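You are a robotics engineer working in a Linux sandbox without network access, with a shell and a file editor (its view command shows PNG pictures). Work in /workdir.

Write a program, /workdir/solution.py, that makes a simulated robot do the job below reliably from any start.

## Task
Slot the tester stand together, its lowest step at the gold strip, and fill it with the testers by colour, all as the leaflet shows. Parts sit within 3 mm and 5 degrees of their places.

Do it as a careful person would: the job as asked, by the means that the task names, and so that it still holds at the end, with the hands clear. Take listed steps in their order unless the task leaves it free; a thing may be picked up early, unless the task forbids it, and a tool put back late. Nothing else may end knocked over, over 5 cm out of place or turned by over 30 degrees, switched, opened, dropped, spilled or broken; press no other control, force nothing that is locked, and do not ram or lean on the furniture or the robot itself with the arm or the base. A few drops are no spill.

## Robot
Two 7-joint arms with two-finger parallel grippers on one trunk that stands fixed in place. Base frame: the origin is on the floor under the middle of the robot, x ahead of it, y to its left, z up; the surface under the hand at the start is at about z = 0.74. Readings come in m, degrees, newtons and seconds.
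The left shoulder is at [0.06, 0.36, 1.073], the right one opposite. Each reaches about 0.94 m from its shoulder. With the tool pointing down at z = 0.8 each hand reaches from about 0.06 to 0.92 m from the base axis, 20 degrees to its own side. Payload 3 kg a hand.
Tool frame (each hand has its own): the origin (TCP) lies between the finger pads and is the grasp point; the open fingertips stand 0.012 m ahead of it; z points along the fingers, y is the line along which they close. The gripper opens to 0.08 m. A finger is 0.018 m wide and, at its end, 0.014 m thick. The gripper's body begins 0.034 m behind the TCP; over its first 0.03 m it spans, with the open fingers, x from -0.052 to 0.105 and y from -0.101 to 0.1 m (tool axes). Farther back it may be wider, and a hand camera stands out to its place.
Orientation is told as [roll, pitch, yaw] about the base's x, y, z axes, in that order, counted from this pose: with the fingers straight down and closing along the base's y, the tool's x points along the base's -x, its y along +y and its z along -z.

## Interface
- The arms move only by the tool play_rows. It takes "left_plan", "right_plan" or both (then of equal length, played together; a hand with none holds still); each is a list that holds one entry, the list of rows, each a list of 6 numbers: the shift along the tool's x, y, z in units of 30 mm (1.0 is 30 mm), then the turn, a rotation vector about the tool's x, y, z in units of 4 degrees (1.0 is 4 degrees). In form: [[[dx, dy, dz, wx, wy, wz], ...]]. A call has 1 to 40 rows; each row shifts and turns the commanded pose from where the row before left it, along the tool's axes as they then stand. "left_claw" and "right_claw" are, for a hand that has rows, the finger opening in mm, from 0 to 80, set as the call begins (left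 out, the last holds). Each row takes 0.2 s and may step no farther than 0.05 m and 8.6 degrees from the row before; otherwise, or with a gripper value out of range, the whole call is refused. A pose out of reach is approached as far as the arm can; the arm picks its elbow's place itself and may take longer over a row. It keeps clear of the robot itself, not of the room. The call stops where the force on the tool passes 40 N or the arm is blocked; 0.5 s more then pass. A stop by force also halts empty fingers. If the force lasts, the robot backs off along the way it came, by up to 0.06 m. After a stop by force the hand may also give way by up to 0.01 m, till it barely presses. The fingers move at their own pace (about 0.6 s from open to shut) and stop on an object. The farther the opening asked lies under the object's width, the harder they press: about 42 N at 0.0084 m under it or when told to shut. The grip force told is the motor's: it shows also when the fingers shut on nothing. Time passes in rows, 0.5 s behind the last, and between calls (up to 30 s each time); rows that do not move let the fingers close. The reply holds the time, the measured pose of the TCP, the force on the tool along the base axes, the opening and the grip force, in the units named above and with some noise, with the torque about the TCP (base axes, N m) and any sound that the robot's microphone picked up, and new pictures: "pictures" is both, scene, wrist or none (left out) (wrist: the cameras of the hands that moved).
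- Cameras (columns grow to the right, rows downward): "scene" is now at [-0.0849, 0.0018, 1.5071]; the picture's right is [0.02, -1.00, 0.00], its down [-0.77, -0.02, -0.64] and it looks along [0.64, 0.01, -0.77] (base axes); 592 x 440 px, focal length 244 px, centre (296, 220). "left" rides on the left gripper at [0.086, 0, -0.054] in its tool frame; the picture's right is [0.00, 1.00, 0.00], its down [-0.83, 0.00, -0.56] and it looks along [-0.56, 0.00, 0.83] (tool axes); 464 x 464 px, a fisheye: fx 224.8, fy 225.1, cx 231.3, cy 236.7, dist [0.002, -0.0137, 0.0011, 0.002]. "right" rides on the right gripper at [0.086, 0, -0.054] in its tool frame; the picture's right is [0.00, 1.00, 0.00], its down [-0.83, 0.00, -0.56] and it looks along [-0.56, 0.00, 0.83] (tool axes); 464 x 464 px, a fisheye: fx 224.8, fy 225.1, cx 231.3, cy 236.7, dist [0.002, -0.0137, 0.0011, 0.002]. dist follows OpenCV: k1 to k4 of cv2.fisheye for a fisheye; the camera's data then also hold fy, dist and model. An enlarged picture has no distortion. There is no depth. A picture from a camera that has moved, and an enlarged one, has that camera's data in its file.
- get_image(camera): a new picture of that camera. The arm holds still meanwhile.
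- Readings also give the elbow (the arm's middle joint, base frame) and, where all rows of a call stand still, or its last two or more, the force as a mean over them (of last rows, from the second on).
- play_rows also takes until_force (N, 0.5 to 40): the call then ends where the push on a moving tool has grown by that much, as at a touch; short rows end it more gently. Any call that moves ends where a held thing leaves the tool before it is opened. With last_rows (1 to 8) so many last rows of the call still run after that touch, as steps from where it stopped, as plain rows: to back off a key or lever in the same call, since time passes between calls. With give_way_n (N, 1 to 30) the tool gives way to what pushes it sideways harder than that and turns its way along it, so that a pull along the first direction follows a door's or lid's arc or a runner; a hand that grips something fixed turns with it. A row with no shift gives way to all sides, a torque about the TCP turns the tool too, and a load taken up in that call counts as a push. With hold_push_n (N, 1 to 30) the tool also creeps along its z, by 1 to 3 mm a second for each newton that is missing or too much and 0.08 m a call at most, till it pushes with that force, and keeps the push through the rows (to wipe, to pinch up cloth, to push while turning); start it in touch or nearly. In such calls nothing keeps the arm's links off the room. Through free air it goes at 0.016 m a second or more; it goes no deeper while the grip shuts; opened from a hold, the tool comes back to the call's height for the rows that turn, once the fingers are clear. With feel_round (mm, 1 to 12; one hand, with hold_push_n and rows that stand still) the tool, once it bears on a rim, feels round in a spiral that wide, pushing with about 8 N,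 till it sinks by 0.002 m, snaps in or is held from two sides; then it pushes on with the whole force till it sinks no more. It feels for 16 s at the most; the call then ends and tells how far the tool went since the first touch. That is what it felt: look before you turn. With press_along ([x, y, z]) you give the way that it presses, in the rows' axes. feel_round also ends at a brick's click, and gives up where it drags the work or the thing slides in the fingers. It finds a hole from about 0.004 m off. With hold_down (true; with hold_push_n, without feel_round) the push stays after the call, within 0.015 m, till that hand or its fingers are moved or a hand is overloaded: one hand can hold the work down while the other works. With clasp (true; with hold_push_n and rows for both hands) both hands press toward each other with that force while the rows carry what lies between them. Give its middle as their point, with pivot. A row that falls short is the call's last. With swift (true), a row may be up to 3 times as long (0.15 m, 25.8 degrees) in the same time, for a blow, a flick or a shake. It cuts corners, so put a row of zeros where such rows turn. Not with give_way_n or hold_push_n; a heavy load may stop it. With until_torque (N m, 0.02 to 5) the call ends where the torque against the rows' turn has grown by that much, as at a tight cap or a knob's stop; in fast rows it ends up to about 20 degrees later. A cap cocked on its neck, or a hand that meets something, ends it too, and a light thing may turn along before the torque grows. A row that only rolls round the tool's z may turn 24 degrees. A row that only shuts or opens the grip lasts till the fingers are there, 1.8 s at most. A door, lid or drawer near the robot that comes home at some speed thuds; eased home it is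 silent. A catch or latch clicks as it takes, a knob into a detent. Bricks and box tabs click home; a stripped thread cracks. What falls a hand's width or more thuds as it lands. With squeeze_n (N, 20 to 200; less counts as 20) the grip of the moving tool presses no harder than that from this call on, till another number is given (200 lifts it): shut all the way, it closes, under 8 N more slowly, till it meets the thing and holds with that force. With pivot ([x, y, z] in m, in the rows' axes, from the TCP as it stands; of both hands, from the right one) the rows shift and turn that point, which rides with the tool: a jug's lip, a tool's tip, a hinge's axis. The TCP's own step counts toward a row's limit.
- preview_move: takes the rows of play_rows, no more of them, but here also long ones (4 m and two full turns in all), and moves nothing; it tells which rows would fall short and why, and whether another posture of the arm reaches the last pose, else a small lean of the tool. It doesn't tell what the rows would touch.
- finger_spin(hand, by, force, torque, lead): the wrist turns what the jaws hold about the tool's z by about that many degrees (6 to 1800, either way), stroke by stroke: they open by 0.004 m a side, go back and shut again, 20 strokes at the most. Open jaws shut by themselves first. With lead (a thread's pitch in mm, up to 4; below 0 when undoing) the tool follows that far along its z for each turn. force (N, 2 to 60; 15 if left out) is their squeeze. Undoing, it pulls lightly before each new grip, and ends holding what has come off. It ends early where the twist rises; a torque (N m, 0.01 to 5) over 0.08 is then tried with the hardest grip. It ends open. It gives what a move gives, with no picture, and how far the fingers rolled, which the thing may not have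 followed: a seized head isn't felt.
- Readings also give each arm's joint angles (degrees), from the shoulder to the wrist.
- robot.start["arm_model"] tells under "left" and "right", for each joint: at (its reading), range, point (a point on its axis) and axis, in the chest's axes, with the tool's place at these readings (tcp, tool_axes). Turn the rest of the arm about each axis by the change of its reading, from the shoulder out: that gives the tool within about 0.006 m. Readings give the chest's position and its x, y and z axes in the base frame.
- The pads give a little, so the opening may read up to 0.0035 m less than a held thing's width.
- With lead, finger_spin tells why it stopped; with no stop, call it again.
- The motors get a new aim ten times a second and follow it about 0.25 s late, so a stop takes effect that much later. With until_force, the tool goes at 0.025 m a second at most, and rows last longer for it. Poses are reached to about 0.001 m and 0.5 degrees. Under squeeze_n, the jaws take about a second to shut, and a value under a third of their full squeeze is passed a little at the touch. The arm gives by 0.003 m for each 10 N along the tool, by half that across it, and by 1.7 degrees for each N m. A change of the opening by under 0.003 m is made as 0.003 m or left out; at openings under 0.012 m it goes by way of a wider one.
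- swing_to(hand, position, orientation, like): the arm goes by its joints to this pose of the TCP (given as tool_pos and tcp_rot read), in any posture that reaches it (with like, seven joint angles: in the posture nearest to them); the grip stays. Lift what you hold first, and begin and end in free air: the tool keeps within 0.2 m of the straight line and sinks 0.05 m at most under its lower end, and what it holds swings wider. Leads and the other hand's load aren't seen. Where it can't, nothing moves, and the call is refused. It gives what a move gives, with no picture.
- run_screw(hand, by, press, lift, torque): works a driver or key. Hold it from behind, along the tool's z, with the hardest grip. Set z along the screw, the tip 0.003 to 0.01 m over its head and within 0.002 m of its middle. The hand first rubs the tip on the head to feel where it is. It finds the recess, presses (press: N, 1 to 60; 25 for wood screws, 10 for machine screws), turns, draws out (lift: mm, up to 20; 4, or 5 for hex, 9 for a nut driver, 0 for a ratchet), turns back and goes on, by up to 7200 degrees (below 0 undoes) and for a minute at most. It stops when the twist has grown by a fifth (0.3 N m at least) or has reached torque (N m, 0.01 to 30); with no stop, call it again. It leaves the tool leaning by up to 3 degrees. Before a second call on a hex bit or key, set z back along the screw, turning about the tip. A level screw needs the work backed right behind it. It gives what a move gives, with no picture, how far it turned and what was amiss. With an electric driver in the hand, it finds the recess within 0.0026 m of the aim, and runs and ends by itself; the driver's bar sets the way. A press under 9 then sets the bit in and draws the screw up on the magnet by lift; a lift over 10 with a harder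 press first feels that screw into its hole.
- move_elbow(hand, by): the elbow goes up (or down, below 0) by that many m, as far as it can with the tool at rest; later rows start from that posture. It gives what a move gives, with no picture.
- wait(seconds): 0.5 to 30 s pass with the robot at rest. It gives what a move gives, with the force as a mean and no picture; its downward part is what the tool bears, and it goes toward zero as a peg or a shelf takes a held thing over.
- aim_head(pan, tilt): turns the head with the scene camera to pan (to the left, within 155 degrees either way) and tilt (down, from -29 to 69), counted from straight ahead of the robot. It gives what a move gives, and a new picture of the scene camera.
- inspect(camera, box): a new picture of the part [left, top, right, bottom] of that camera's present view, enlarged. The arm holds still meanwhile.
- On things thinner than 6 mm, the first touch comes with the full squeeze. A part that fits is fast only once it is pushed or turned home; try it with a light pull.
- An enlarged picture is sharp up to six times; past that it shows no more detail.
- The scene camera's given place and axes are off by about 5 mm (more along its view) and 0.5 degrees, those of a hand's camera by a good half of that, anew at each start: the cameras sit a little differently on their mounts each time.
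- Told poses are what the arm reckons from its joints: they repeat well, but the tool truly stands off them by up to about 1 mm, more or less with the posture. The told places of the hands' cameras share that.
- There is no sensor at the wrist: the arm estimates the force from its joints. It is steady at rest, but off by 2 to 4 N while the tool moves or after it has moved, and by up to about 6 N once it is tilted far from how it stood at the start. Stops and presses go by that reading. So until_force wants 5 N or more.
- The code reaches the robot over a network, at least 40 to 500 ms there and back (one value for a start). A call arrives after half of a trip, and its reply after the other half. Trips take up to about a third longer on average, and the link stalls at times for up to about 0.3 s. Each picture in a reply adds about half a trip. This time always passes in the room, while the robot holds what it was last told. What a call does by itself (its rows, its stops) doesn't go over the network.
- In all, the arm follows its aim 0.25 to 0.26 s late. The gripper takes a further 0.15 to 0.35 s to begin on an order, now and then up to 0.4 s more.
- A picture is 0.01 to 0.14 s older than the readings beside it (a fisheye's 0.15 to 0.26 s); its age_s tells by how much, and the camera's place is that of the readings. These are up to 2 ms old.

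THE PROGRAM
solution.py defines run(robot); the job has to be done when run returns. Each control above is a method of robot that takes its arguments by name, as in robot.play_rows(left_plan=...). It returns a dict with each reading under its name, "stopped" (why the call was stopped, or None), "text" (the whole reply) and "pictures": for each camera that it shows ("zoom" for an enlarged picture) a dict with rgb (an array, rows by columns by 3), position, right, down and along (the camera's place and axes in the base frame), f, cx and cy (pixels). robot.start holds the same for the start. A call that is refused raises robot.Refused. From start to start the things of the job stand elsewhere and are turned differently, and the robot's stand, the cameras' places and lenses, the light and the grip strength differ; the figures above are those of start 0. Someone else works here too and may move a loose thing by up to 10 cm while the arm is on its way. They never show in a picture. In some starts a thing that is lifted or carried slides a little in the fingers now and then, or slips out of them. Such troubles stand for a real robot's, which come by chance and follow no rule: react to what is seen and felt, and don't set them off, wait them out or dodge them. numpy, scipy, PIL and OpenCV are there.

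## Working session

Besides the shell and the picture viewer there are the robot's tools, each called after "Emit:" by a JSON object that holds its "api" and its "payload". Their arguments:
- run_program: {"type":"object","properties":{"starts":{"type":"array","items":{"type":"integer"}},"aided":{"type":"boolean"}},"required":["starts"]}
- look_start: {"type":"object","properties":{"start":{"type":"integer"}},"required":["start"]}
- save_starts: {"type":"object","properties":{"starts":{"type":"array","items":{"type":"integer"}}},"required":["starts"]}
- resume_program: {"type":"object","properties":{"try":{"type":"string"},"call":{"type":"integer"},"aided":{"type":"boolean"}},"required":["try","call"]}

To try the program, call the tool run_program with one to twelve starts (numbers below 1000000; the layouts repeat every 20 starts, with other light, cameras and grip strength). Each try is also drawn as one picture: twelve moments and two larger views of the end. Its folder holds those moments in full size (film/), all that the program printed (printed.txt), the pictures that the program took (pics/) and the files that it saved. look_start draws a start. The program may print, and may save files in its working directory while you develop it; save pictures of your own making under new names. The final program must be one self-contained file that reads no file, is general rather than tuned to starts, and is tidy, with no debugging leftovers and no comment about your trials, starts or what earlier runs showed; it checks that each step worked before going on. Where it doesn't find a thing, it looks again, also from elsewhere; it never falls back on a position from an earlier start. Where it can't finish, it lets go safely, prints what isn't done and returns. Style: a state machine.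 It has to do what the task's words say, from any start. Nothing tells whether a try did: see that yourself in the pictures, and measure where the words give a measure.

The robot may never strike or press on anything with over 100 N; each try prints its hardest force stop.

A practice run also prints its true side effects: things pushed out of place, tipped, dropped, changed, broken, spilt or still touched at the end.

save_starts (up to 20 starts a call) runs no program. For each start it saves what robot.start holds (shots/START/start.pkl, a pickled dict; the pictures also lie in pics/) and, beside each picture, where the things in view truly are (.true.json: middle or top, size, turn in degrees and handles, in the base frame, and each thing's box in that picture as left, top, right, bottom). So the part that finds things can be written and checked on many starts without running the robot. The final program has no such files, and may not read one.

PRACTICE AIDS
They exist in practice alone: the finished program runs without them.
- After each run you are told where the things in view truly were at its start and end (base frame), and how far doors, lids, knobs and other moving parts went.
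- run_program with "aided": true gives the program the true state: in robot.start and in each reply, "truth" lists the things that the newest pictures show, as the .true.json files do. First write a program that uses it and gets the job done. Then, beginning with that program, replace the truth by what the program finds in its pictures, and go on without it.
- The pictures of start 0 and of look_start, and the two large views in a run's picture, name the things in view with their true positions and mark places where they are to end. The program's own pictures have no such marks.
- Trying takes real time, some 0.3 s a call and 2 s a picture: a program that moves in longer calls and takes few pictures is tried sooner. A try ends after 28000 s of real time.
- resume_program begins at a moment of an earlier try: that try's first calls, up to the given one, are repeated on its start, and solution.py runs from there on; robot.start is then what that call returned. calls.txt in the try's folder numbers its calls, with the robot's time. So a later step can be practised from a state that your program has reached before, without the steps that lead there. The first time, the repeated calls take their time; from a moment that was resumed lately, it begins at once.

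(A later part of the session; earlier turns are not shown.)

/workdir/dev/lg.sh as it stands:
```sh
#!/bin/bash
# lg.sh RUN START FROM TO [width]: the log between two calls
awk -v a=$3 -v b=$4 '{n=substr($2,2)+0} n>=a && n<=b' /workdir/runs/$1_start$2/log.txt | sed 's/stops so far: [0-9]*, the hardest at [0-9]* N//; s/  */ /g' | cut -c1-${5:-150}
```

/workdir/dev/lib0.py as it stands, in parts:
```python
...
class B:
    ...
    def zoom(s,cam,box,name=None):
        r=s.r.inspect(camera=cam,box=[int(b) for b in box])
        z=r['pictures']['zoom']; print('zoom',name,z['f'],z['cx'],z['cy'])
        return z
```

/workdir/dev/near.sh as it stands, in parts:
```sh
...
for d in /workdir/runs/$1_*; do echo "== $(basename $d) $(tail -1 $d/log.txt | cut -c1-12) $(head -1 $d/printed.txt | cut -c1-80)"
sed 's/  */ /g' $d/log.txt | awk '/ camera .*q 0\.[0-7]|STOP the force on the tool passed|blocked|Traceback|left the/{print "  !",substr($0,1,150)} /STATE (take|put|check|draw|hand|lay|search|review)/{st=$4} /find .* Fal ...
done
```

Emit:
{"api": "run_program", "payload": {"starts": [0,2,3,5,8,12,15,18], "aided": true}}

```text
start 0: the program ran to its end; ended at 250 s after 133 calls; force stops 0; side effects: none; picture: runs/062_start0/film.png
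truly, at the start (base frame, m): stand plinth middle [0.588, -0.025, 0.753], turned -7.0 degrees; stepped cheek middle [0.635, -0.192, 0.82], turned 0.0 degrees; stepped cheek middle [0.634, -0.242, 0.82], turned 0.0 degrees; cross brace middle [0.634, -0.292, 0.766], turned 0.0 degrees; header sign middle [0.634, -0.342, 0.801], turned 0.0 degrees; tester pot middle [0.379, -0.223, 0.76], turned 20.0 degrees; tester pot middle [0.343, 0.102, 0.76], turned 78.0 degrees; tester pot middle [0.343, -0.374, 0.76], turned -153.0 degrees; pot shelf middle [0.561, 0.3, 0.746], turned 3.0 degrees; tester dropper middle [0.482, 0.5, 0.784], turned 134.0 degrees; tester dropper middle [0.405, -0.32, 0.784], turned -160.0 degrees; tester dropper middle [0.408, 0.093, 0.784], turned 99.0 degrees; tester dropper middle [0.409, -0.04, 0.784], turned -175.0 degrees; bottle shelf middle [0.566, 0.216, 0.746], turned 0.0 degrees; tester spray middle [0.394, 0.018, 0.784], turned -60.0 degrees; tester spray middle [0.588, -0.447, 0.784], turned 37.0 degrees
truly, at the end (base frame, m): stand plinth middle [0.588, -0.025, 0.753], turned -7.0 degrees; stepped cheek middle [0.481, -0.007, 0.826], turned 83.0 degrees; stepped cheek middle [0.695, -0.034, 0.826], turned 83.0 degrees; cross brace middle [0.634, -0.292, 0.766], turned 0.0 degrees; header sign middle [0.634, -0.342, 0.801], turned 0.0 degrees; tester pot middle [0.379, -0.223, 0.76], turned 20.0 degrees; tester pot middle [0.343, 0.102, 0.76], turned 78.0 degrees; tester pot middle [0.343, -0.374, 0.76], turned -153.0 degrees; pot shelf middle [0.561, 0.3, 0.746], turned 3.0 degrees; tester dropper middle [0.482, 0.5, 0.784], turned 134.0 degrees; tester dropper middle [0.405, -0.32, 0.784], turned -160.0 degrees; tester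 dropper middle [0.408, 0.093, 0.784], turned 99.0 degrees; tester dropper middle [0.409, -0.04, 0.784], turned -175.0 degrees; bottle shelf middle [0.566, 0.216, 0.746], turned 0.0 degrees; tester spray middle [0.394, 0.018, 0.784], turned -60.0 degrees; tester spray middle [0.58, -0.491, 0.754], turned -10.0 degrees
DROP left cheek 40.0
DROP right cheek 80.0
Not done: cross brace, pot shelf, middle shelf, top shelf, header sign, pink spray, purple spray, teal spray, black spray, brown dropper, red dropper, orange dropper, blue dropper, white pot, yellow pot, green pot

start 2: the program ran to its end; ended at 263 s after 120 calls; force stops 0; side effects: none; picture: runs/062_start2/film.png
truly, at the start (base frame, m): stand plinth middle [0.591, 0.016, 0.753], turned -101.0 degrees; stepped cheek middle [0.59, -0.181, 0.82], turned 2.0 degrees; stepped cheek middle [0.592, -0.231, 0.82], turned 2.0 degrees; cross brace middle [0.594, -0.281, 0.766], turned 2.0 degrees; header sign middle [0.596, -0.331, 0.801], turned 2.0 degrees; tester pot middle [0.433, -0.407, 0.76], turned -12.0 degrees; tester pot middle [0.34, 0.242, 0.76], turned -74.0 degrees; tester pot middle [0.373, -0.21, 0.76], turned 105.0 degrees; pot shelf middle [0.589, 0.322, 0.746], turned -1.0 degrees; tester dropper middle [0.413, 0.209, 0.784], turned -92.0 degrees; tester dropper middle [0.642, -0.395, 0.784], turned -61.0 degrees; tester dropper middle [0.346, -0.117, 0.784], turned 28.0 degrees; tester dropper middle [0.413, -0.121, 0.784], turned 5.0 degrees; bottle shelf middle [0.589, 0.222, 0.746], turned 2.0 degrees; tester spray middle [0.41, -0.046, 0.784], turned -177.0 degrees; tester spray middle [0.513, -0.436, 0.784], turned -116.0 degrees
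truly, at the end (base frame, m): stand plinth middle [0.591, 0.016, 0.753], turned -101.0 degrees; stepped cheek middle [0.617, 0.121, 0.826], turned -11.0 degrees; stepped cheek middle [0.574, -0.091, 0.826], turned -11.0 degrees; cross brace middle [0.594, -0.281, 0.766], turned 2.0 degrees; header sign middle [0.596, -0.331, 0.801], turned 2.0 degrees; tester pot middle [0.433, -0.407, 0.76], turned -12.0 degrees; tester pot middle [0.34, 0.242, 0.76], turned -74.0 degrees; tester pot middle [0.373, -0.21, 0.76], turned 105.0 degrees; pot shelf middle [0.589, 0.322, 0.746], turned -1.0 degrees; tester dropper middle [0.413, 0.209, 0.784], turned -92.0 degrees; tester dropper middle [0.642, -0.395, 0.784], turned -61.0 degrees; tester dropper middle [0.346, -0.117, 0.784], turned 28.0 degrees; tester dropper middle [0.413, -0.121, 0.784], turned 5.0 degrees; bottle shelf middle [0.589, 0.222, 0.746], turned 2.0 degrees; tester spray middle [0.41, -0.046, 0.784], turned -177.0 degrees; tester spray middle [0.513, -0.436, 0.784], turned -116.0 degrees
DROP left cheek 15.0
DROP right cheek 120.0
Not done: cross brace, pot shelf, middle shelf, top shelf, header sign, pink spray, purple spray, teal spray, black spray, brown dropper, red dropper, orange dropper, blue dropper, white pot, yellow pot, green pot

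start 3: the program ran to its end; ended at 424 s after 154 calls; force stops 0; side effects: none; picture: runs/062_start3/film.png
truly, at the start (base frame, m): stand plinth middle [0.606, 0.054, 0.753], turned 82.0 degrees; stepped cheek middle [0.585, -0.135, 0.82], turned 0.0 degrees; stepped cheek middle [0.585, -0.185, 0.82], turned 0.0 degrees; cross brace middle [0.585, -0.235, 0.766], turned 0.0 degrees; header sign middle [0.585, -0.285, 0.801], turned 0.0 degrees; tester pot middle [0.366, -0.243, 0.76], turned 164.0 degrees; tester pot middle [0.414, 0.079, 0.76], turned 178.0 degrees; tester pot middle [0.397, -0.157, 0.76], turned -120.0 degrees; pot shelf middle [0.578, 0.356, 0.746], turned -2.0 degrees; tester dropper middle [0.402, 0.309, 0.784], turned -134.0 degrees; tester dropper middle [0.412, -0.337, 0.784], turned -33.0 degrees; tester dropper middle [0.361, -0.091, 0.784], turned -93.0 degrees; tester dropper middle [0.431, -0.042, 0.784], turned 69.0 degrees; bottle shelf middle [0.566, 0.257, 0.746], turned -4.0 degrees; tester spray middle [0.409, 0.016, 0.784], turned 133.0 degrees; tester spray middle [0.624, -0.36, 0.784], turned -44.0 degrees
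truly, at the end (base frame, m): stand plinth middle [0.607, 0.054, 0.753], turned 83.0 degrees; stepped cheek middle [0.588, -0.053, 0.826], turned 173.0 degrees; stepped cheek middle [0.524, -0.47, 0.744], turned 4.0 degrees; cross brace middle [0.585, -0.235, 0.766], turned 0.0 degrees; header sign middle [0.585, -0.285, 0.801], turned 0.0 degrees; tester pot middle [0.366, -0.243, 0.76], turned 164.0 degrees; tester pot middle [0.414, 0.079, 0.76], turned 178.0 degrees; tester pot middle [0.397, -0.157, 0.76], turned -120.0 degrees; pot shelf middle [0.578, 0.356, 0.746], turned -2.0 degrees; tester dropper middle [0.402, 0.309, 0.784], turned -134.0 degrees; tester dropper middle [0.412, -0.337, 0.784], turned -33.0 degrees; tester dropper middle [0.361, -0.091, 0.784], turned -93.0 degrees; tester dropper middle [0.431, -0.042, 0.784], turned 69.0 degrees; bottle shelf middle [0.566, 0.257, 0.746], turned -4.0 degrees; tester spray middle [0.409, 0.016, 0.784], turned 133.0 degrees; tester spray middle [0.624, -0.359, 0.784], turned -43.0 degrees
DROP left cheek 15.0
DROP right cheek 40.0
Not done: right cheek, cross brace, pot shelf, middle shelf, top shelf, header sign, pink spray, purple spray, teal spray, black spray, brown dropper, red dropper, orange dropper, blue dropper, white pot, yellow pot, green pot

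start 5: the program ran to its end; ended at 294 s after 148 calls; force stops 0; side effects: none; picture: runs/062_start5/film.png
truly, at the start (base frame, m): stand plinth middle [0.597, 0.009, 0.753], turned -97.0 degrees; stepped cheek middle [0.617, -0.207, 0.82], turned 3.0 degrees; stepped cheek middle [0.619, -0.257, 0.82], turned 3.0 degrees; cross brace middle [0.621, -0.307, 0.766], turned 3.0 degrees; header sign middle [0.624, -0.357, 0.801], turned 3.0 degrees; tester pot middle [0.418, -0.169, 0.76], turned 30.0 degrees; tester pot middle [0.471, 0.387, 0.76], turned -69.0 degrees; tester pot middle [0.43, -0.333, 0.76], turned 40.0 degrees; pot shelf middle [0.58, 0.306, 0.746], turned -1.0 degrees; tester dropper middle [0.375, 0.309, 0.784], turned 77.0 degrees; tester dropper middle [0.374, -0.233, 0.784], turned 12.0 degrees; tester dropper middle [0.379, 0.141, 0.784], turned 161.0 degrees; tester dropper middle [0.405, -0.053, 0.784], turned -148.0 degrees; bottle shelf middle [0.586, 0.216, 0.746], turned -6.0 degrees; tester spray middle [0.329, 0.001, 0.784], turned -26.0 degrees; tester spray middle [0.328, -0.108, 0.784], turned 114.0 degrees
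truly, at the end (base frame, m): stand plinth middle [0.597, 0.009, 0.753], turned -97.0 degrees; stepped cheek middle [0.614, 0.116, 0.826], turned -7.0 degrees; stepped cheek middle [0.589, -0.098, 0.826], turned -7.0 degrees; cross brace middle [0.621, -0.307, 0.766], turned 3.0 degrees; header sign middle [0.624, -0.357, 0.801], turned 3.0 degrees; tester pot middle [0.418, -0.169, 0.76], turned 30.0 degrees; tester pot middle [0.471, 0.387, 0.76], turned -69.0 degrees; tester pot middle [0.43, -0.333, 0.76], turned 40.0 degrees; pot shelf middle [0.58, 0.306, 0.746], turned -1.0 degrees; tester dropper middle [0.375, 0.309, 0.784], turned 77.0 degrees; tester dropper middle [0.374, -0.233, 0.784], turned 12.0 degrees; tester dropper middle [0.379, 0.141, 0.784], turned 161.0 degrees; tester dropper middle [0.405, -0.053, 0.784], turned -148.0 degrees; bottle shelf middle [0.586, 0.216, 0.746], turned -6.0 degrees; tester spray middle [0.329, 0.001, 0.784], turned -26.0 degrees; tester spray middle [0.328, -0.108, 0.784], turned 114.0 degrees
DROP left cheek 40.0
DROP right cheek 80.0
Not done: cross brace, pot shelf, middle shelf, top shelf, header sign, pink spray, purple spray, teal spray, black spray, brown dropper, red dropper, orange dropper, blue dropper, white pot, yellow pot, green pot

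start 8: the program ran to its end; ended at 277 s after 146 calls; force stops 0; side effects: none; picture: runs/062_start8/film.png
truly, at the start (base frame, m): stand plinth middle [0.613, -0.032, 0.753], turned -84.0 degrees; stepped cheek middle [0.596, -0.229, 0.82], turned -1.0 degrees; stepped cheek middle [0.595, -0.279, 0.82], turned -1.0 degrees; cross brace middle [0.594, -0.329, 0.766], turned -1.0 degrees; header sign middle [0.593, -0.379, 0.801], turned -1.0 degrees; tester pot middle [0.419, -0.149, 0.76], turned 37.0 degrees; tester pot middle [0.405, 0.095, 0.76], turned -83.0 degrees; tester pot middle [0.348, -0.245, 0.76], turned 59.0 degrees; pot shelf middle [0.551, 0.276, 0.746], turned 0.0 degrees; tester dropper middle [0.401, 0.212, 0.784], turned 150.0 degrees; tester dropper middle [0.765, -0.443, 0.784], turned 167.0 degrees; tester dropper middle [0.367, 0.348, 0.784], turned 18.0 degrees; tester dropper middle [0.36, -0.02, 0.784], turned 141.0 degrees; bottle shelf middle [0.586, 0.175, 0.746], turned -3.0 degrees; tester spray middle [0.333, 0.112, 0.784], turned -16.0 degrees; tester spray middle [0.464, -0.501, 0.784], turned -48.0 degrees
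truly, at the end (base frame, m): stand plinth middle [0.613, -0.032, 0.753], turned -84.0 degrees; stepped cheek middle [0.608, 0.076, 0.826], turned 6.0 degrees; stepped cheek middle [0.628, -0.139, 0.826], turned 6.0 degrees; cross brace middle [0.594, -0.329, 0.766], turned -1.0 degrees; header sign middle [0.593, -0.379, 0.801], turned -1.0 degrees; tester pot middle [0.419, -0.149, 0.76], turned 37.0 degrees; tester pot middle [0.405, 0.095, 0.76], turned -83.0 degrees; tester pot middle [0.348, -0.245, 0.76], turned 59.0 degrees; pot shelf middle [0.551, 0.276, 0.746], turned 0.0 degrees; tester dropper middle [0.401, 0.212, 0.784], turned 150.0 degrees; tester dropper middle [0.765, -0.443, 0.784], turned 167.0 degrees; tester dropper middle [0.367, 0.348, 0.784], turned 18.0 degrees; tester dropper middle [0.36, -0.02, 0.784], turned 141.0 degrees; bottle shelf middle [0.586, 0.175, 0.746], turned -3.0 degrees; tester spray middle [0.333, 0.112, 0.784], turned -16.0 degrees; tester spray middle [0.464, -0.501, 0.784], turned -48.0 degrees
DROP left cheek 80.0
DROP right cheek 15.0
Not done: cross brace, pot shelf, middle shelf, top shelf, header sign, pink spray, purple spray, teal spray, black spray, brown dropper, red dropper, orange dropper, blue dropper, white pot, yellow pot, green pot

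start 12: the program ran to its end; ended at 182 s after 59 calls; force stops 0; side effects: none; picture: runs/062_start12/film.png
truly, at the start (base frame, m): stand plinth middle [0.711, -0.055, 0.753], turned -94.0 degrees; stepped cheek middle [0.73, -0.243, 0.82], turned -2.0 degrees; stepped cheek middle [0.728, -0.293, 0.82], turned -2.0 degrees; cross brace middle [0.726, -0.343, 0.766], turned -2.0 degrees; header sign middle [0.724, -0.393, 0.801], turned -2.0 degrees; tester pot middle [0.524, -0.293, 0.76], turned 112.0 degrees; tester pot middle [0.514, 0.035, 0.76], turned 54.0 degrees; tester pot middle [0.684, -0.507, 0.76], turned -111.0 degrees; pot shelf middle [0.685, 0.255, 0.746], turned 0.0 degrees; tester dropper middle [0.5, 0.396, 0.784], turned -51.0 degrees; tester dropper middle [0.437, -0.289, 0.784], turned 110.0 degrees; tester dropper middle [0.463, 0.254, 0.784], turned -34.0 degrees; tester dropper middle [0.514, -0.08, 0.784], turned 135.0 degrees; bottle shelf middle [0.642, 0.162, 0.746], turned -10.0 degrees; tester spray middle [0.47, 0.142, 0.784], turned 156.0 degrees; tester spray middle [0.433, -0.36, 0.784], turned 166.0 degrees
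truly, at the end (base frame, m): stand plinth middle [0.711, -0.055, 0.753], turned -94.0 degrees; stepped cheek middle [0.736, -0.284, 0.829], turned 11.0 degrees; stepped cheek middle [0.728, -0.298, 0.821], turned -2.0 degrees; cross brace middle [0.726, -0.343, 0.766], turned -2.0 degrees; header sign middle [0.724, -0.393, 0.801], turned -2.0 degrees; tester pot middle [0.524, -0.293, 0.76], turned 112.0 degrees; tester pot middle [0.514, 0.035, 0.76], turned 54.0 degrees; tester pot middle [0.684, -0.507, 0.76], turned -111.0 degrees; pot shelf middle [0.685, 0.255, 0.746], turned 0.0 degrees; tester dropper middle [0.5, 0.396, 0.784], turned -51.0 degrees; tester dropper middle [0.437, -0.289, 0.784], turned 110.0 degrees; tester dropper middle [0.463, 0.254, 0.784], turned -34.0 degrees; tester dropper middle [0.514, -0.08, 0.784], turned 135.0 degrees; bottle shelf middle [0.642, 0.162, 0.746], turned -10.0 degrees; tester spray middle [0.47, 0.142, 0.784], turned 156.0 degrees; tester spray middle [0.433, -0.36, 0.784], turned 166.0 degrees
DROP left cheek 40.0
Not done: left cheek, right cheek, cross brace, pot shelf, middle shelf, top shelf, header sign, pink spray, purple spray, teal spray, black spray, brown dropper, red dropper, orange dropper, blue dropper, white pot, yellow pot, green pot

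start 15: the program ran to its end; ended at 357 s after 147 calls; force stops 0; side effects: none; picture: runs/062_start15/film.png
truly, at the start (base frame, m): stand plinth middle [0.504, -0.08, 0.753], turned 2.0 degrees; stepped cheek middle [0.505, -0.282, 0.82], turned -17.0 degrees; stepped cheek middle [0.49, -0.329, 0.82], turned -17.0 degrees; cross brace middle [0.476, -0.377, 0.766], turned -17.0 degrees; header sign middle [0.461, -0.425, 0.801], turned -17.0 degrees; tester pot middle [0.253, -0.436, 0.76], turned -91.0 degrees; tester pot middle [0.346, 0.42, 0.76], turned -59.0 degrees; tester pot middle [0.309, -0.031, 0.76], turned -87.0 degrees; pot shelf middle [0.468, 0.262, 0.746], turned 0.0 degrees; tester dropper middle [0.242, 0.158, 0.784], turned -177.0 degrees; tester dropper middle [0.234, -0.135, 0.784], turned 7.0 degrees; tester dropper middle [0.315, 0.054, 0.784], turned 140.0 degrees; tester dropper middle [0.481, 0.084, 0.784], turned -7.0 degrees; bottle shelf middle [0.485, 0.17, 0.746], turned 0.0 degrees; tester spray middle [0.311, -0.147, 0.784], turned 138.0 degrees; tester spray middle [0.242, -0.274, 0.784], turned -106.0 degrees
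truly, at the end (base frame, m): stand plinth middle [0.504, -0.08, 0.753], turned 2.0 degrees; stepped cheek middle [0.396, -0.079, 0.826], turned 92.0 degrees; stepped cheek middle [0.612, -0.072, 0.826], turned 92.0 degrees; cross brace middle [0.476, -0.377, 0.766], turned -17.0 degrees; header sign middle [0.461, -0.425, 0.801], turned -17.0 degrees; tester pot middle [0.253, -0.436, 0.76], turned -91.0 degrees; tester pot middle [0.346, 0.42, 0.76], turned -59.0 degrees; tester pot middle [0.309, -0.031, 0.76], turned -87.0 degrees; pot shelf middle [0.468, 0.262, 0.746], turned 0.0 degrees; tester dropper middle [0.242, 0.158, 0.784], turned -177.0 degrees; tester dropper middle [0.234, -0.135, 0.784], turned 7.0 degrees; tester dropper middle [0.315, 0.054, 0.784], turned 140.0 degrees; tester dropper middle [0.481, 0.084, 0.784], turned -7.0 degrees; bottle shelf middle [0.485, 0.17, 0.746], turned 0.0 degrees; tester spray middle [0.311, -0.147, 0.784], turned 138.0 degrees; tester spray middle [0.242, -0.274, 0.784], turned -106.0 degrees
DROP left cheek 40.0
DROP right cheek 40.0
Not done: cross brace, pot shelf, middle shelf, top shelf, header sign, pink spray, purple spray, teal spray, black spray, brown dropper, red dropper, orange dropper, blue dropper, white pot, yellow pot, green pot

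start 18: the program ran to its end; ended at 274 s after 146 calls; force stops 0; side effects: none; picture: runs/062_start18/film.png
truly, at the start (base frame, m): stand plinth middle [0.611, 0.053, 0.753], turned -91.0 degrees; stepped cheek middle [0.599, -0.161, 0.82], turned 5.0 degrees; stepped cheek middle [0.603, -0.211, 0.82], turned 5.0 degrees; cross brace middle [0.607, -0.261, 0.766], turned 5.0 degrees; header sign middle [0.612, -0.31, 0.801], turned 5.0 degrees; tester pot middle [0.379, -0.019, 0.76], turned -38.0 degrees; tester pot middle [0.425, 0.202, 0.76], turned -33.0 degrees; tester pot middle [0.393, -0.205, 0.76], turned -125.0 degrees; pot shelf middle [0.603, 0.349, 0.746], turned 2.0 degrees; tester dropper middle [0.358, 0.268, 0.784], turned 36.0 degrees; tester dropper middle [0.458, -0.38, 0.784], turned 132.0 degrees; tester dropper middle [0.425, 0.341, 0.784], turned 88.0 degrees; tester dropper middle [0.374, -0.113, 0.784], turned 41.0 degrees; bottle shelf middle [0.613, 0.259, 0.746], turned 0.0 degrees; tester spray middle [0.441, 0.28, 0.784], turned 103.0 degrees; tester spray middle [0.37, 0.127, 0.784], turned 140.0 degrees
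truly, at the end (base frame, m): stand plinth middle [0.611, 0.053, 0.753], turned -91.0 degrees; stepped cheek middle [0.618, 0.161, 0.826], turned -1.0 degrees; stepped cheek middle [0.615, -0.055, 0.826], turned -1.0 degrees; cross brace middle [0.607, -0.261, 0.766], turned 5.0 degrees; header sign middle [0.612, -0.314, 0.801], turned 5.0 degrees; tester pot middle [0.379, -0.019, 0.76], turned -38.0 degrees; tester pot middle [0.425, 0.202, 0.76], turned -33.0 degrees; tester pot middle [0.393, -0.205, 0.76], turned -125.0 degrees; pot shelf middle [0.603, 0.349, 0.746], turned 2.0 degrees; tester dropper middle [0.358, 0.268, 0.784], turned 36.0 degrees; tester dropper middle [0.458, -0.38, 0.784], turned 132.0 degrees; tester dropper middle [0.425, 0.341, 0.784], turned 88.0 degrees; tester dropper middle [0.374, -0.113, 0.784], turned 41.0 degrees; bottle shelf middle [0.613, 0.259, 0.746], turned 0.0 degrees; tester spray middle [0.441, 0.28, 0.784], turned 103.0 degrees; tester spray middle [0.37, 0.127, 0.784], turned 140.0 degrees
DROP left cheek 80.0
DROP right cheek 15.0
Not done: cross brace, pot shelf, middle shelf, top shelf, header sign, pink spray, purple spray, teal spray, black spray, brown dropper, red dropper, orange dropper, blue dropper, white pot, yellow pot, green pot
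```

```bash
cd /workdir; for s in 0 3 12; do echo == $s; grep -vE "  fit |   LOOK|SIDE" runs/062_start$s/log.txt | awk '/ DROP /{p=1} p' | grep -E "STATE|DROP|STOP|HOLD|SLID|find|thud" | sed 's/  */ /g' | cut -c1-110 | uniq -c -f2 | head -62; done; python3 - <<'EOF'
import cv2,glob,numpy as np
ims=[]
for d in ['/workdir/runs/062_start%d'%s for s in (0,3,12)]:
    f=sorted(glob.glob(d+'/pics/*zoom.png')); ims.append(cv2.resize(cv2.imread(f[-3]),(520,390)))
cv2.imwrite('/workdir/tmp/m.jpg',np.hstack(ims))
EOF
```

```text
== 0
      1  64.2 #26 DROP left cheek 40.0 [1.4 2.2]
      1  67.6 #29 STATE recover
      1  69.2 #30 STATE failed left cheek
      1  69.2 #30 STATE choose
      1  69.2 #30 STATE search
      1  81.6 #39 DROPPED left cheek True [ 640.3 -187.3 774.1 -0.1 -0.2 -2.7]
      1  81.6 #39 STATE choose
      1  81.6 #39 STATE take left cheek right turn 0 grip [1] seating True
      1 110.6 #45 STATE put left cheek right turn 0 grip [1] seating True
      1 126.0 #57 play_ r 4 {'until_force': 9} [484.1 16.3 836.6] [ 0.1 -11.4 82.8] F [-1.3 -0.1 0.6] gap 8.6 STOP the
      1 128.1 #60 SLIDE left cheek r True end-home [-0.2 -0.4 0.8] miss 0.9 fails 1
      1 129.7 #61 STATE check
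      1 132.6 #64 STATE choose
      1 132.6 #64 STATE take right cheek right turn 0 grip [1] seating True
      1 143.6 #71 DROP right cheek 80.0 [0.2 5. ]
      1 145.8 #73 play_ r 3 {'right_claw': 12.6} [ 657.5 -236.6 1034.9] [ 1.5 -11. -0.7] F [-0.6 0.1 0. ] gap 12.6 hea
      1 147.0 #74 STATE recover
      1 148.6 #75 STATE failed right cheek
      1 148.6 #75 STATE choose
      1 148.6 #75 STATE search
      1 161.0 #84 DROPPED right cheek True [ 636.7 -214.9 766.3 -85.1 -0. 0.1]
      1 161.0 #84 STATE choose
      1 161.0 #84 STATE take right cheek right turn 0 grip [19] seating False
      1 193.3 #91 STATE lay_down
      1 199.7 #94 SLID right cheek [ 0.6 0. -0.4 0. 2. 0. ]
      1 205.8 #98 STATE choose
      1 205.8 #98 STATE take right cheek right turn 0 grip [0] seating True
      1 211.6 #101 find purple spray True [ 586.1 -447.3 753.8 -99.8] LYING near
      1 218.2 #105 STATE put right cheek right turn 0 grip [0] seating True
      1 234.2 #117 play_ r 4 {'until_force': 9} [699.9 -4.2 830.2] [ 0.2 -20. 82.7] F [-0.8 0. 1.6] gap 8.6 STOP the f
      1 236.3 #120 SLIDE right cheek r True end-home [-0.2 -0.4 0.3] miss 0.4 fails 1
      1 238.0 #121 STATE check
      1 240.9 #124 STATE choose
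      1 240.9 #124 STATE review
      1 250.1 #133 STATE finish
      1 250.1 #133 STATE report
== 3
      1  91.3 #31 DROP left cheek 15.0 [-7.7 -3.2]
      1  95.2 #34 STATE recover
      1  97.1 #35 STATE failed left cheek
      1  97.1 #35 STATE choose
      1  97.1 #35 STATE search
      1 112.1 #44 DROPPED left cheek True [ 581.2 -134.5 767.7 -0.3 4.3 0.4]
      1 112.1 #44 STATE choose
      1 112.1 #44 STATE take left cheek left turn 0 grip [0] seating True
      1 144.3 #51 STATE put left cheek left turn 0 grip [0] seating True
      1 169.4 #66 SLID left cheek [-3.1 0. 0.4 0. -0. 0. ]
      1 169.4 #66 SLIDE left cheek l True end-home [-1.2 -0.6 -0.3] miss -0.1 fails 1
      1 173.0 #67 STATE check
      1 176.4 #70 STATE choose
      1 176.4 #70 STATE take right cheek right turn 0 grip [1] seating True
      1 198.5 #79 DROP right cheek 40.0 [8.6 7.4]
      1 201.1 #81 play_ r 3 {'right_claw': 12.9} [ 617.7 -177.7 995.3] [ -5.3 -11.2 0.1] F [ 0.1 -0.5 -0.6] gap 12.7 h
      1 202.5 #82 STATE recover
      1 204.4 #83 STATE failed right cheek
      1 204.4 #83 STATE choose
      1 204.4 #83 STATE search
      1 219.2 #92 DROPPED right cheek True [ 597.9 -156.5 768.4 -76.5 5.5 -7.1]
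      1 219.2 #92 STATE choose
      1 219.2 #92 STATE take right cheek right turn 0 grip [19] seating False
      1 252.6 #99 STATE lay_down
      1 266.5 #106 STATE choose
      1 266.5 #106 STATE take right cheek right turn 0 grip [0] seating True
      1 273.5 #109 STATE failed right cheek
      1 273.5 #109 STATE choose
      1 273.5 #109 STATE search
      1 290.9 #118 DROPPED right cheek True [ 573.9 -393.8 747.3 89.5 4.1 3.9]
      1 290.9 #118 STATE choose
      1 290.9 #118 STATE take right cheek right turn 0 grip [13] seating False
      1 316.8 #124 STATE lay_down
      1 321.3 #126 swing r 0 [ 623.7 -506.2 916.9] [ 0.3 16.2 85.3] F [ 1.1 -0.6 -1.9] gap 0.0 STOP the held thing lef
      1 321.3 #126 STATE recover
      1 323.2 #127 STATE failed right cheek
      1 323.2 #127 STATE choose
      1 323.2 #127 STATE search
      1 340.1 #136 DROPPED right cheek True [ 527.3 -531. 748.5 -90.1 -3.3 3.8]
      5 340.1 #136 STATE choose
      1 340.1 #136 STATE search
      1 381.6 #145 DROPPED right cheek True [ 527.4 -531.2 748.4 -90.3 -3.7 3.8]
      5 381.6 #145 STATE choose
      1 381.6 #145 STATE search
      1 423.4 #154 DROPPED right cheek True [ 527.6 -531.2 748.3 -90.3 -3.6 3.8]
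      2 423.4 #154 STATE choose
      1 423.4 #154 STATE finish
      1 423.4 #154 STATE report
== 12
      1  69.2 #28 DROP left cheek 40.0 [-4.6 -8.6]
      1  72.7 #31 STATE recover
      1  74.4 #32 STATE failed left cheek
      1  74.4 #32 STATE choose
      1  74.4 #32 STATE search
      1  87.7 #41 DROPPED left cheek True [ 731. -258.1 773.9 24.8 2.3 10.6]
      5  87.7 #41 STATE choose
      1  87.7 #41 STATE search
      1 134.6 #50 DROPPED left cheek True [ 730.9 -258. 774.1 24.8 2.2 10.7]
      5 134.6 #50 STATE choose
      1 134.6 #50 STATE search
      1 181.3 #59 DROPPED left cheek True [ 730.9 -258. 774.1 24.8 2.2 10.6]
      4 181.3 #59 STATE choose
      1 181.3 #59 STATE finish
      1 181.3 #59 STATE report
```

View /workdir/tmp/m.jpg

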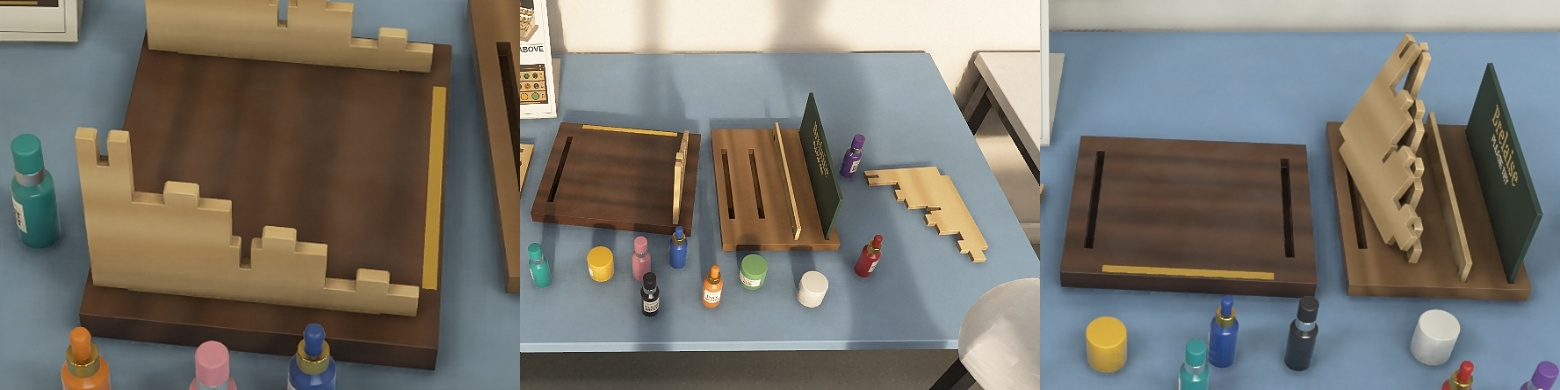

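```bash
cd /workdir; dev/lg.sh 062 3 92 109 170 | grep -v "LOOK\|SIDE\|group\|SPRAY\|DROPPER\|POT" | tail -42; grep -h "STATE lay_down" -A14 runs/062_start{0,2,5,8,15,18}/log.txt | grep -A2 "until_force" | sed 's/  */ /g' | cut -c1-130
```

```text
219.2 #92 fit CHEEK pr 8 d [-0.6 4.5 -4.3 7.4 3.4 5.8] q 0.67 894 2.4
219.2 #92 fit CHEEK pr 8 d [-0.2 -8. -7.7 4.2 -5.5 -2.1] q 0.22 818 2.3
219.2 #92 fit CHEEK pr 8 d [ -6.5 -11.2 -2.4 13.9 2.6 -2.2] q 0.67 893 2.4
219.2 #92 fit CHEEK pr 8 d [-6.5 4. 5.6 -0.9 4.8 2.2] q 0.21 864 2.4
219.2 #92 fit CHEEK pr 8 d [ 0.8 11.4 -0.4 -3.9 2.3 -3.7] q 0.67 894 2.4
219.2 #92 fit CHEEK pr 8 d [ 1. -12.3 2.3 -3.1 0. 4.2] q 0.26 807 2.4
219.2 #92 fit CHEEK pr 8 d [17.7 1.3 1.5 -2.4 0.9 -0.9] q 0.15 709 2.0
219.2 #92 fit CHEEK pr 8 d [ 5.3 -0.5 1.7 0.2 2.5 -0.3] q 0.13 702 2.0
219.2 #92 fit CHEEK pr 8 d [15.2 -1.2 1.9 1. -2.4 0.6] q 0.11 775 2.2
219.2 #92 fit CHEEK pr 8 d [-1.2 0.2 0.2 -3.4 -4.1 -1.3] q 0.12 840 2.3
219.2 #92 fit CHEEK pr 8 d [ 6.9 -0.7 -5.1 -4.1 -0.5 -0.1] q 0.12 794 2.2
219.2 #92 fit CHEEK pr 8 d [-2.6 0.8 7. -6.1 -3. 0.4] q 0.22 929 2.6
219.2 #92 DROPPED right cheek True [ 597.9 -156.5 768.4 -76.5 5.5 -7.1]
219.2 #92 STATE choose
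219.2 #92 STATE take right cheek right turn 0 grip [19] seating False
239.5 #93 swing r 0 [ 623.1 -453.2 1038.1] [12.2 -5.8 73.6] F [-1.6 -0.9 0. ] gap 0.0 
242.4 #94 swing r 0 [701.5 -51.4 859.7] [ 0. 11.8 81.4] F [-1.2 0.1 -1.5] gap 0.0 
244.9 #95 play_ r 3 {'right_claw': 44.0} [701.5 -50.2 859.9] [-0.1 11.7 81.4] F [-0.8 -0.2 -0.4] gap 44.0 
246.5 #96 play_ r 2 [702.8 -50.3 844.9] [-0.1 11.8 81.4] F [-0.3 0.3 0.1] gap 44.0 
248.8 #97 play_ r 1 {'until_force': 10} [702. -50.2 808.9] [ 0. 11.8 81.4] F [ 0.1 -0.6 0. ] gap 44.0 
251.1 #98 play_ r 1 {'right_claw': 0.0} [702.1 -50.2 809.2] [-0.1 11.7 81.4] F [ 0.2 -1.5 -0.2] gap 29.7 
252.6 #99 play_ r 3 [702.2 -50.2 833.9] [ 0. 11.7 81.4] F [ 0.1 0.9 -0.9] gap 29.7 
252.6 #99 STATE lay_down
254.7 #100 play_ r 5 [ 702.3 -50.3 1024.9] [ 0. 11.7 81.4] F [-1.4 0.3 -2.2] gap 29.7 
258.4 #101 swing r 0 [ 656.6 -462.1 1025.7] [ -0.1 -64.6 90.4] F [ 0.6 1.5 -3. ] gap 29.7 
259.6 #102 play_ r 2 [ 656.8 -461.6 1025.3] [ -0.3 -65.1 90.1] F [-0.3 0.2 -2. ] gap 29.7 
259.6 #102 fit CHEEK pr 1.2 d [ 2. 1.8 0.2 -0.2 0.3 -0.3] q 0.33 201 0.8
259.6 #102 fit CHEEK pr 5 d [-3.2 1.8 -2.4 -0.2 0.2 -0.2] q 0.32 201 0.8
259.6 #102 fit CHEEK pr 5 d [-7.2 0.4 5. -0.4 -1.2 -0.3] q 0.25 223 0.9
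259.6 #102 fit CHEEK pr 10 d [-7.3 -1.8 -0.6 0.5 2.9 -0.4] q 0.38 194 0.8
261.8 #103 play_ r 5 [ 659.3 -461. 901.6] [ 0.3 -65.3 89.5] F [-1.4 0.9 0.3] gap 29.7 
263.6 #104 play_ r 1 {'until_force': 9} [ 659.4 -461.2 877.2] [ 0.3 -65.2 89.5] F [ 0.4 2. -0.8] gap 29.7 
265.1 #105 play_ r 1 {'right_claw': 36.0} [ 659.2 -461.2 878.3] [ 0.4 -65.2 89.5] F [-0.5 0.1 0.7] gap 35.6 
266.5 #106 play_ r 3 [ 658.9 -461.3 933.1] [ 0.5 -65.2 89.3] F [-0.2 -0.1 0.5] gap 35.6 
266.5 #106 STATE choose
266.5 #106 STATE take right cheek right turn 0 grip [0] seating True
267.9 #107 play_ r 2 [ 659.3 -461.5 1000.2] [ 0.5 -65.1 89.3] F [-0.5 0.5 0.1] gap 35.6 
271.7 #108 swing r 0 [ 601. -450.1 974.6] [ -0.1 -19.9 0.1] F [ 2. -0.4 0.4] gap 35.6 
273.5 #109 play_ r 5 {'right_claw': 26.0} [ 601.4 -450.1 878.7] [ -0.1 -19.9 0.1] F [-0.1 -0.5 -2.1] gap 25.7 
273.5 #109 STATE failed right cheek
273.5 #109 STATE choose
273.5 #109 STATE search
203.0 #96 play_ r 1 {'until_force': 9} [ 707.1 -561.1 879.7] [ -0.9 -66.9 90.1] F [-2.2 0.6 4.5] gap 29.2 
204.6 #97 play_ r 1 {'right_claw': 36.0} [ 707.2 -561. 879.8] [ -1. -66.9 90.2] F [-1.5 0.8 -0.8] gap 36.4 
205.8 #98 play_ r 3 [ 706.9 -561.3 931.5] [ -0.9 -66.8 90. ] F [-1.8 1.7 -1.3] gap 36.4 
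--
126.1 #52 play_ r 1 {'until_force': 9} [ 732.5 -464.5 861.8] [ 0. 45.7 89.7] F [-0.6 -1.7 1.9] gap 29.6 STOP the force on the tool
127.7 #53 play_ r 1 {'right_claw': 36.0} [ 732.5 -464.5 861.7] [ 0. 45.7 89.7] F [-0.5 -1.5 1.7] gap 35.4 
128.9 #54 play_ r 3 [ 731.8 -463.9 915.7] [ 0.1 45.7 89.8] F [ 0.7 -0.2 -0.7] gap 35.4 
--
242.9 #111 play_ r 1 {'until_force': 9} [ 707.9 -509. 880.1] [ 0.9 -60.3 89.4] F [0.7 3. 6.2] gap 29.6 
244.6 #112 play_ r 1 {'right_claw': 36.0} [ 707.9 -509. 880.1] [ 0.6 -60.2 89.6] F [1.8 3.1 0.1] gap 35.4 
245.8 #113 play_ r 3 [ 707.2 -508.2 931.3] [ 0.7 -60.1 89.5] F [ 2.3 2.4 -1.5] gap 35.4 
--
123.1 #51 play_ r 1 {'until_force': 9} [ 707.3 -589.3 878.9] [ 1. 65.2 91.7] F [1.1 2.8 2.6] gap 29.5 
125.0 #52 play_ r 1 {'right_claw': 36.0} [ 707.3 -589.4 879. ] [ 0.9 65.1 91.5] F [ 1.8 2.3 -1.4] gap 35.5 
126.1 #53 play_ r 3 [ 706.7 -589.2 931.1] [ 1. 65.1 91.7] F [ 1.3 2.2 -2.9] gap 35.5 
--
229.3 #110 play_ r 1 {'until_force': 9} [ 732.1 -515.6 875.1] [ 0.3 44.5 89.8] F [2. 3.1 0.5] gap 29.6 
230.5 #111 play_ r 1 {'right_claw': 36.0} [ 731.5 -515. 873.6] [-0.7 44.6 89.1] F [ 1.5 2. -2.1] gap 35.6 
231.7 #112 play_ r 3 [ 731.5 -515.3 928.4] [-0.7 44.5 89.1] F [ 0.4 1.7 -2.5] gap 35.6 
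--
154.4 #52 play_ r 1 {'until_force': 9} [ 683.4 -563.8 880. ] [ 0.2 65.4 90.3] F [-1. -4. 2.9] gap 29.4 STOP the force on the tool 
156.3 #53 play_ r 1 {'right_claw': 36.0} [ 683.4 -563.8 880. ] [ 0.2 65.4 90.3] F [-0.7 -4. 2.6] gap 35.5 
157.9 #54 play_ r 3 [ 682.5 -564.5 934.9] [ 0.3 65.4 90.4] F [ 1.6 -4.4 -0.9] gap 35.5 
--
290.6 #111 play_ r 1 {'until_force': 9} [ 607.5 -587. 862.3] [ 0.6 -39. 89.6] F [ 1.6 -1.7 2.5] gap 29.4 STOP the force on the too
292.0 #112 play_ r 1 {'right_claw': 36.0} [ 607.5 -587. 862.3] [ 0.6 -39. 89.6] F [ 1.2 -1.5 2.1] gap 35.5 
293.7 #113 play_ r 3 [ 606.9 -587.4 916.6] [ 0.6 -39. 89.6] F [ 0.6 -0.9 -1.8] gap 35.5 
--
127.3 #50 play_ r 1 {'until_force': 9} [ 758.4 -413.6 862.6] [-0.2 44.9 90.2] F [-0.3 1.1 -0.9] gap 29.5 STOP the force on the too
128.4 #51 play_ r 1 {'right_claw': 36.0} [ 757.3 -413.5 862.5] [-0.3 44.9 90.2] F [0.7 1. 0.5] gap 35.5 
129.6 #52 play_ r 3 [ 757. -412.9 917.1] [-0.2 44.9 90.3] F [ 0.9 0.6 -1.3] gap 35.5 
--
229.1 #109 play_ r 1 {'until_force': 9} [ 757.7 -412.6 861.4] [ 0.4 44.9 90.3] F [0.2 0.3 1.4] gap 29.3 STOP the force on the tool
230.3 #110 play_ r 1 {'right_claw': 36.0} [ 757.7 -412.6 861.4] [ 0.4 44.9 90.3] F [0.4 0.2 1.7] gap 36.2 
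231.4 #111 play_ r 3 [ 756.9 -412.5 916.5] [ 0.2 44.9 90.3] F [ 1.3 0.4 -1.9] gap 36.2 
```

```bash
cd /workdir; ls; wc -l src/*.py; cat dev/build.sh; df -h . | tail -1
```

```text
dev
pics
runs
shots
solution.py
src
start0
tmp
   113 src/00_head.py
   237 src/10_shapes.py
   258 src/20_vision.py
   215 src/25_finding.py
    95 src/30_kinematics.py
   135 src/40_arms.py
   411 src/50_world.py
   292 src/60_planning.py
   481 src/70_job.py
  2237 total
#!/bin/bash
# usage: build.sh [extra dev files...]
cd /workdir; cat src/*.py "$@" > solution.py; python3 -c "import ast;ast.parse(open('solution.py').read())" && wc -l solution.py
/dev/vda        252G   14G   68G  18% /
```

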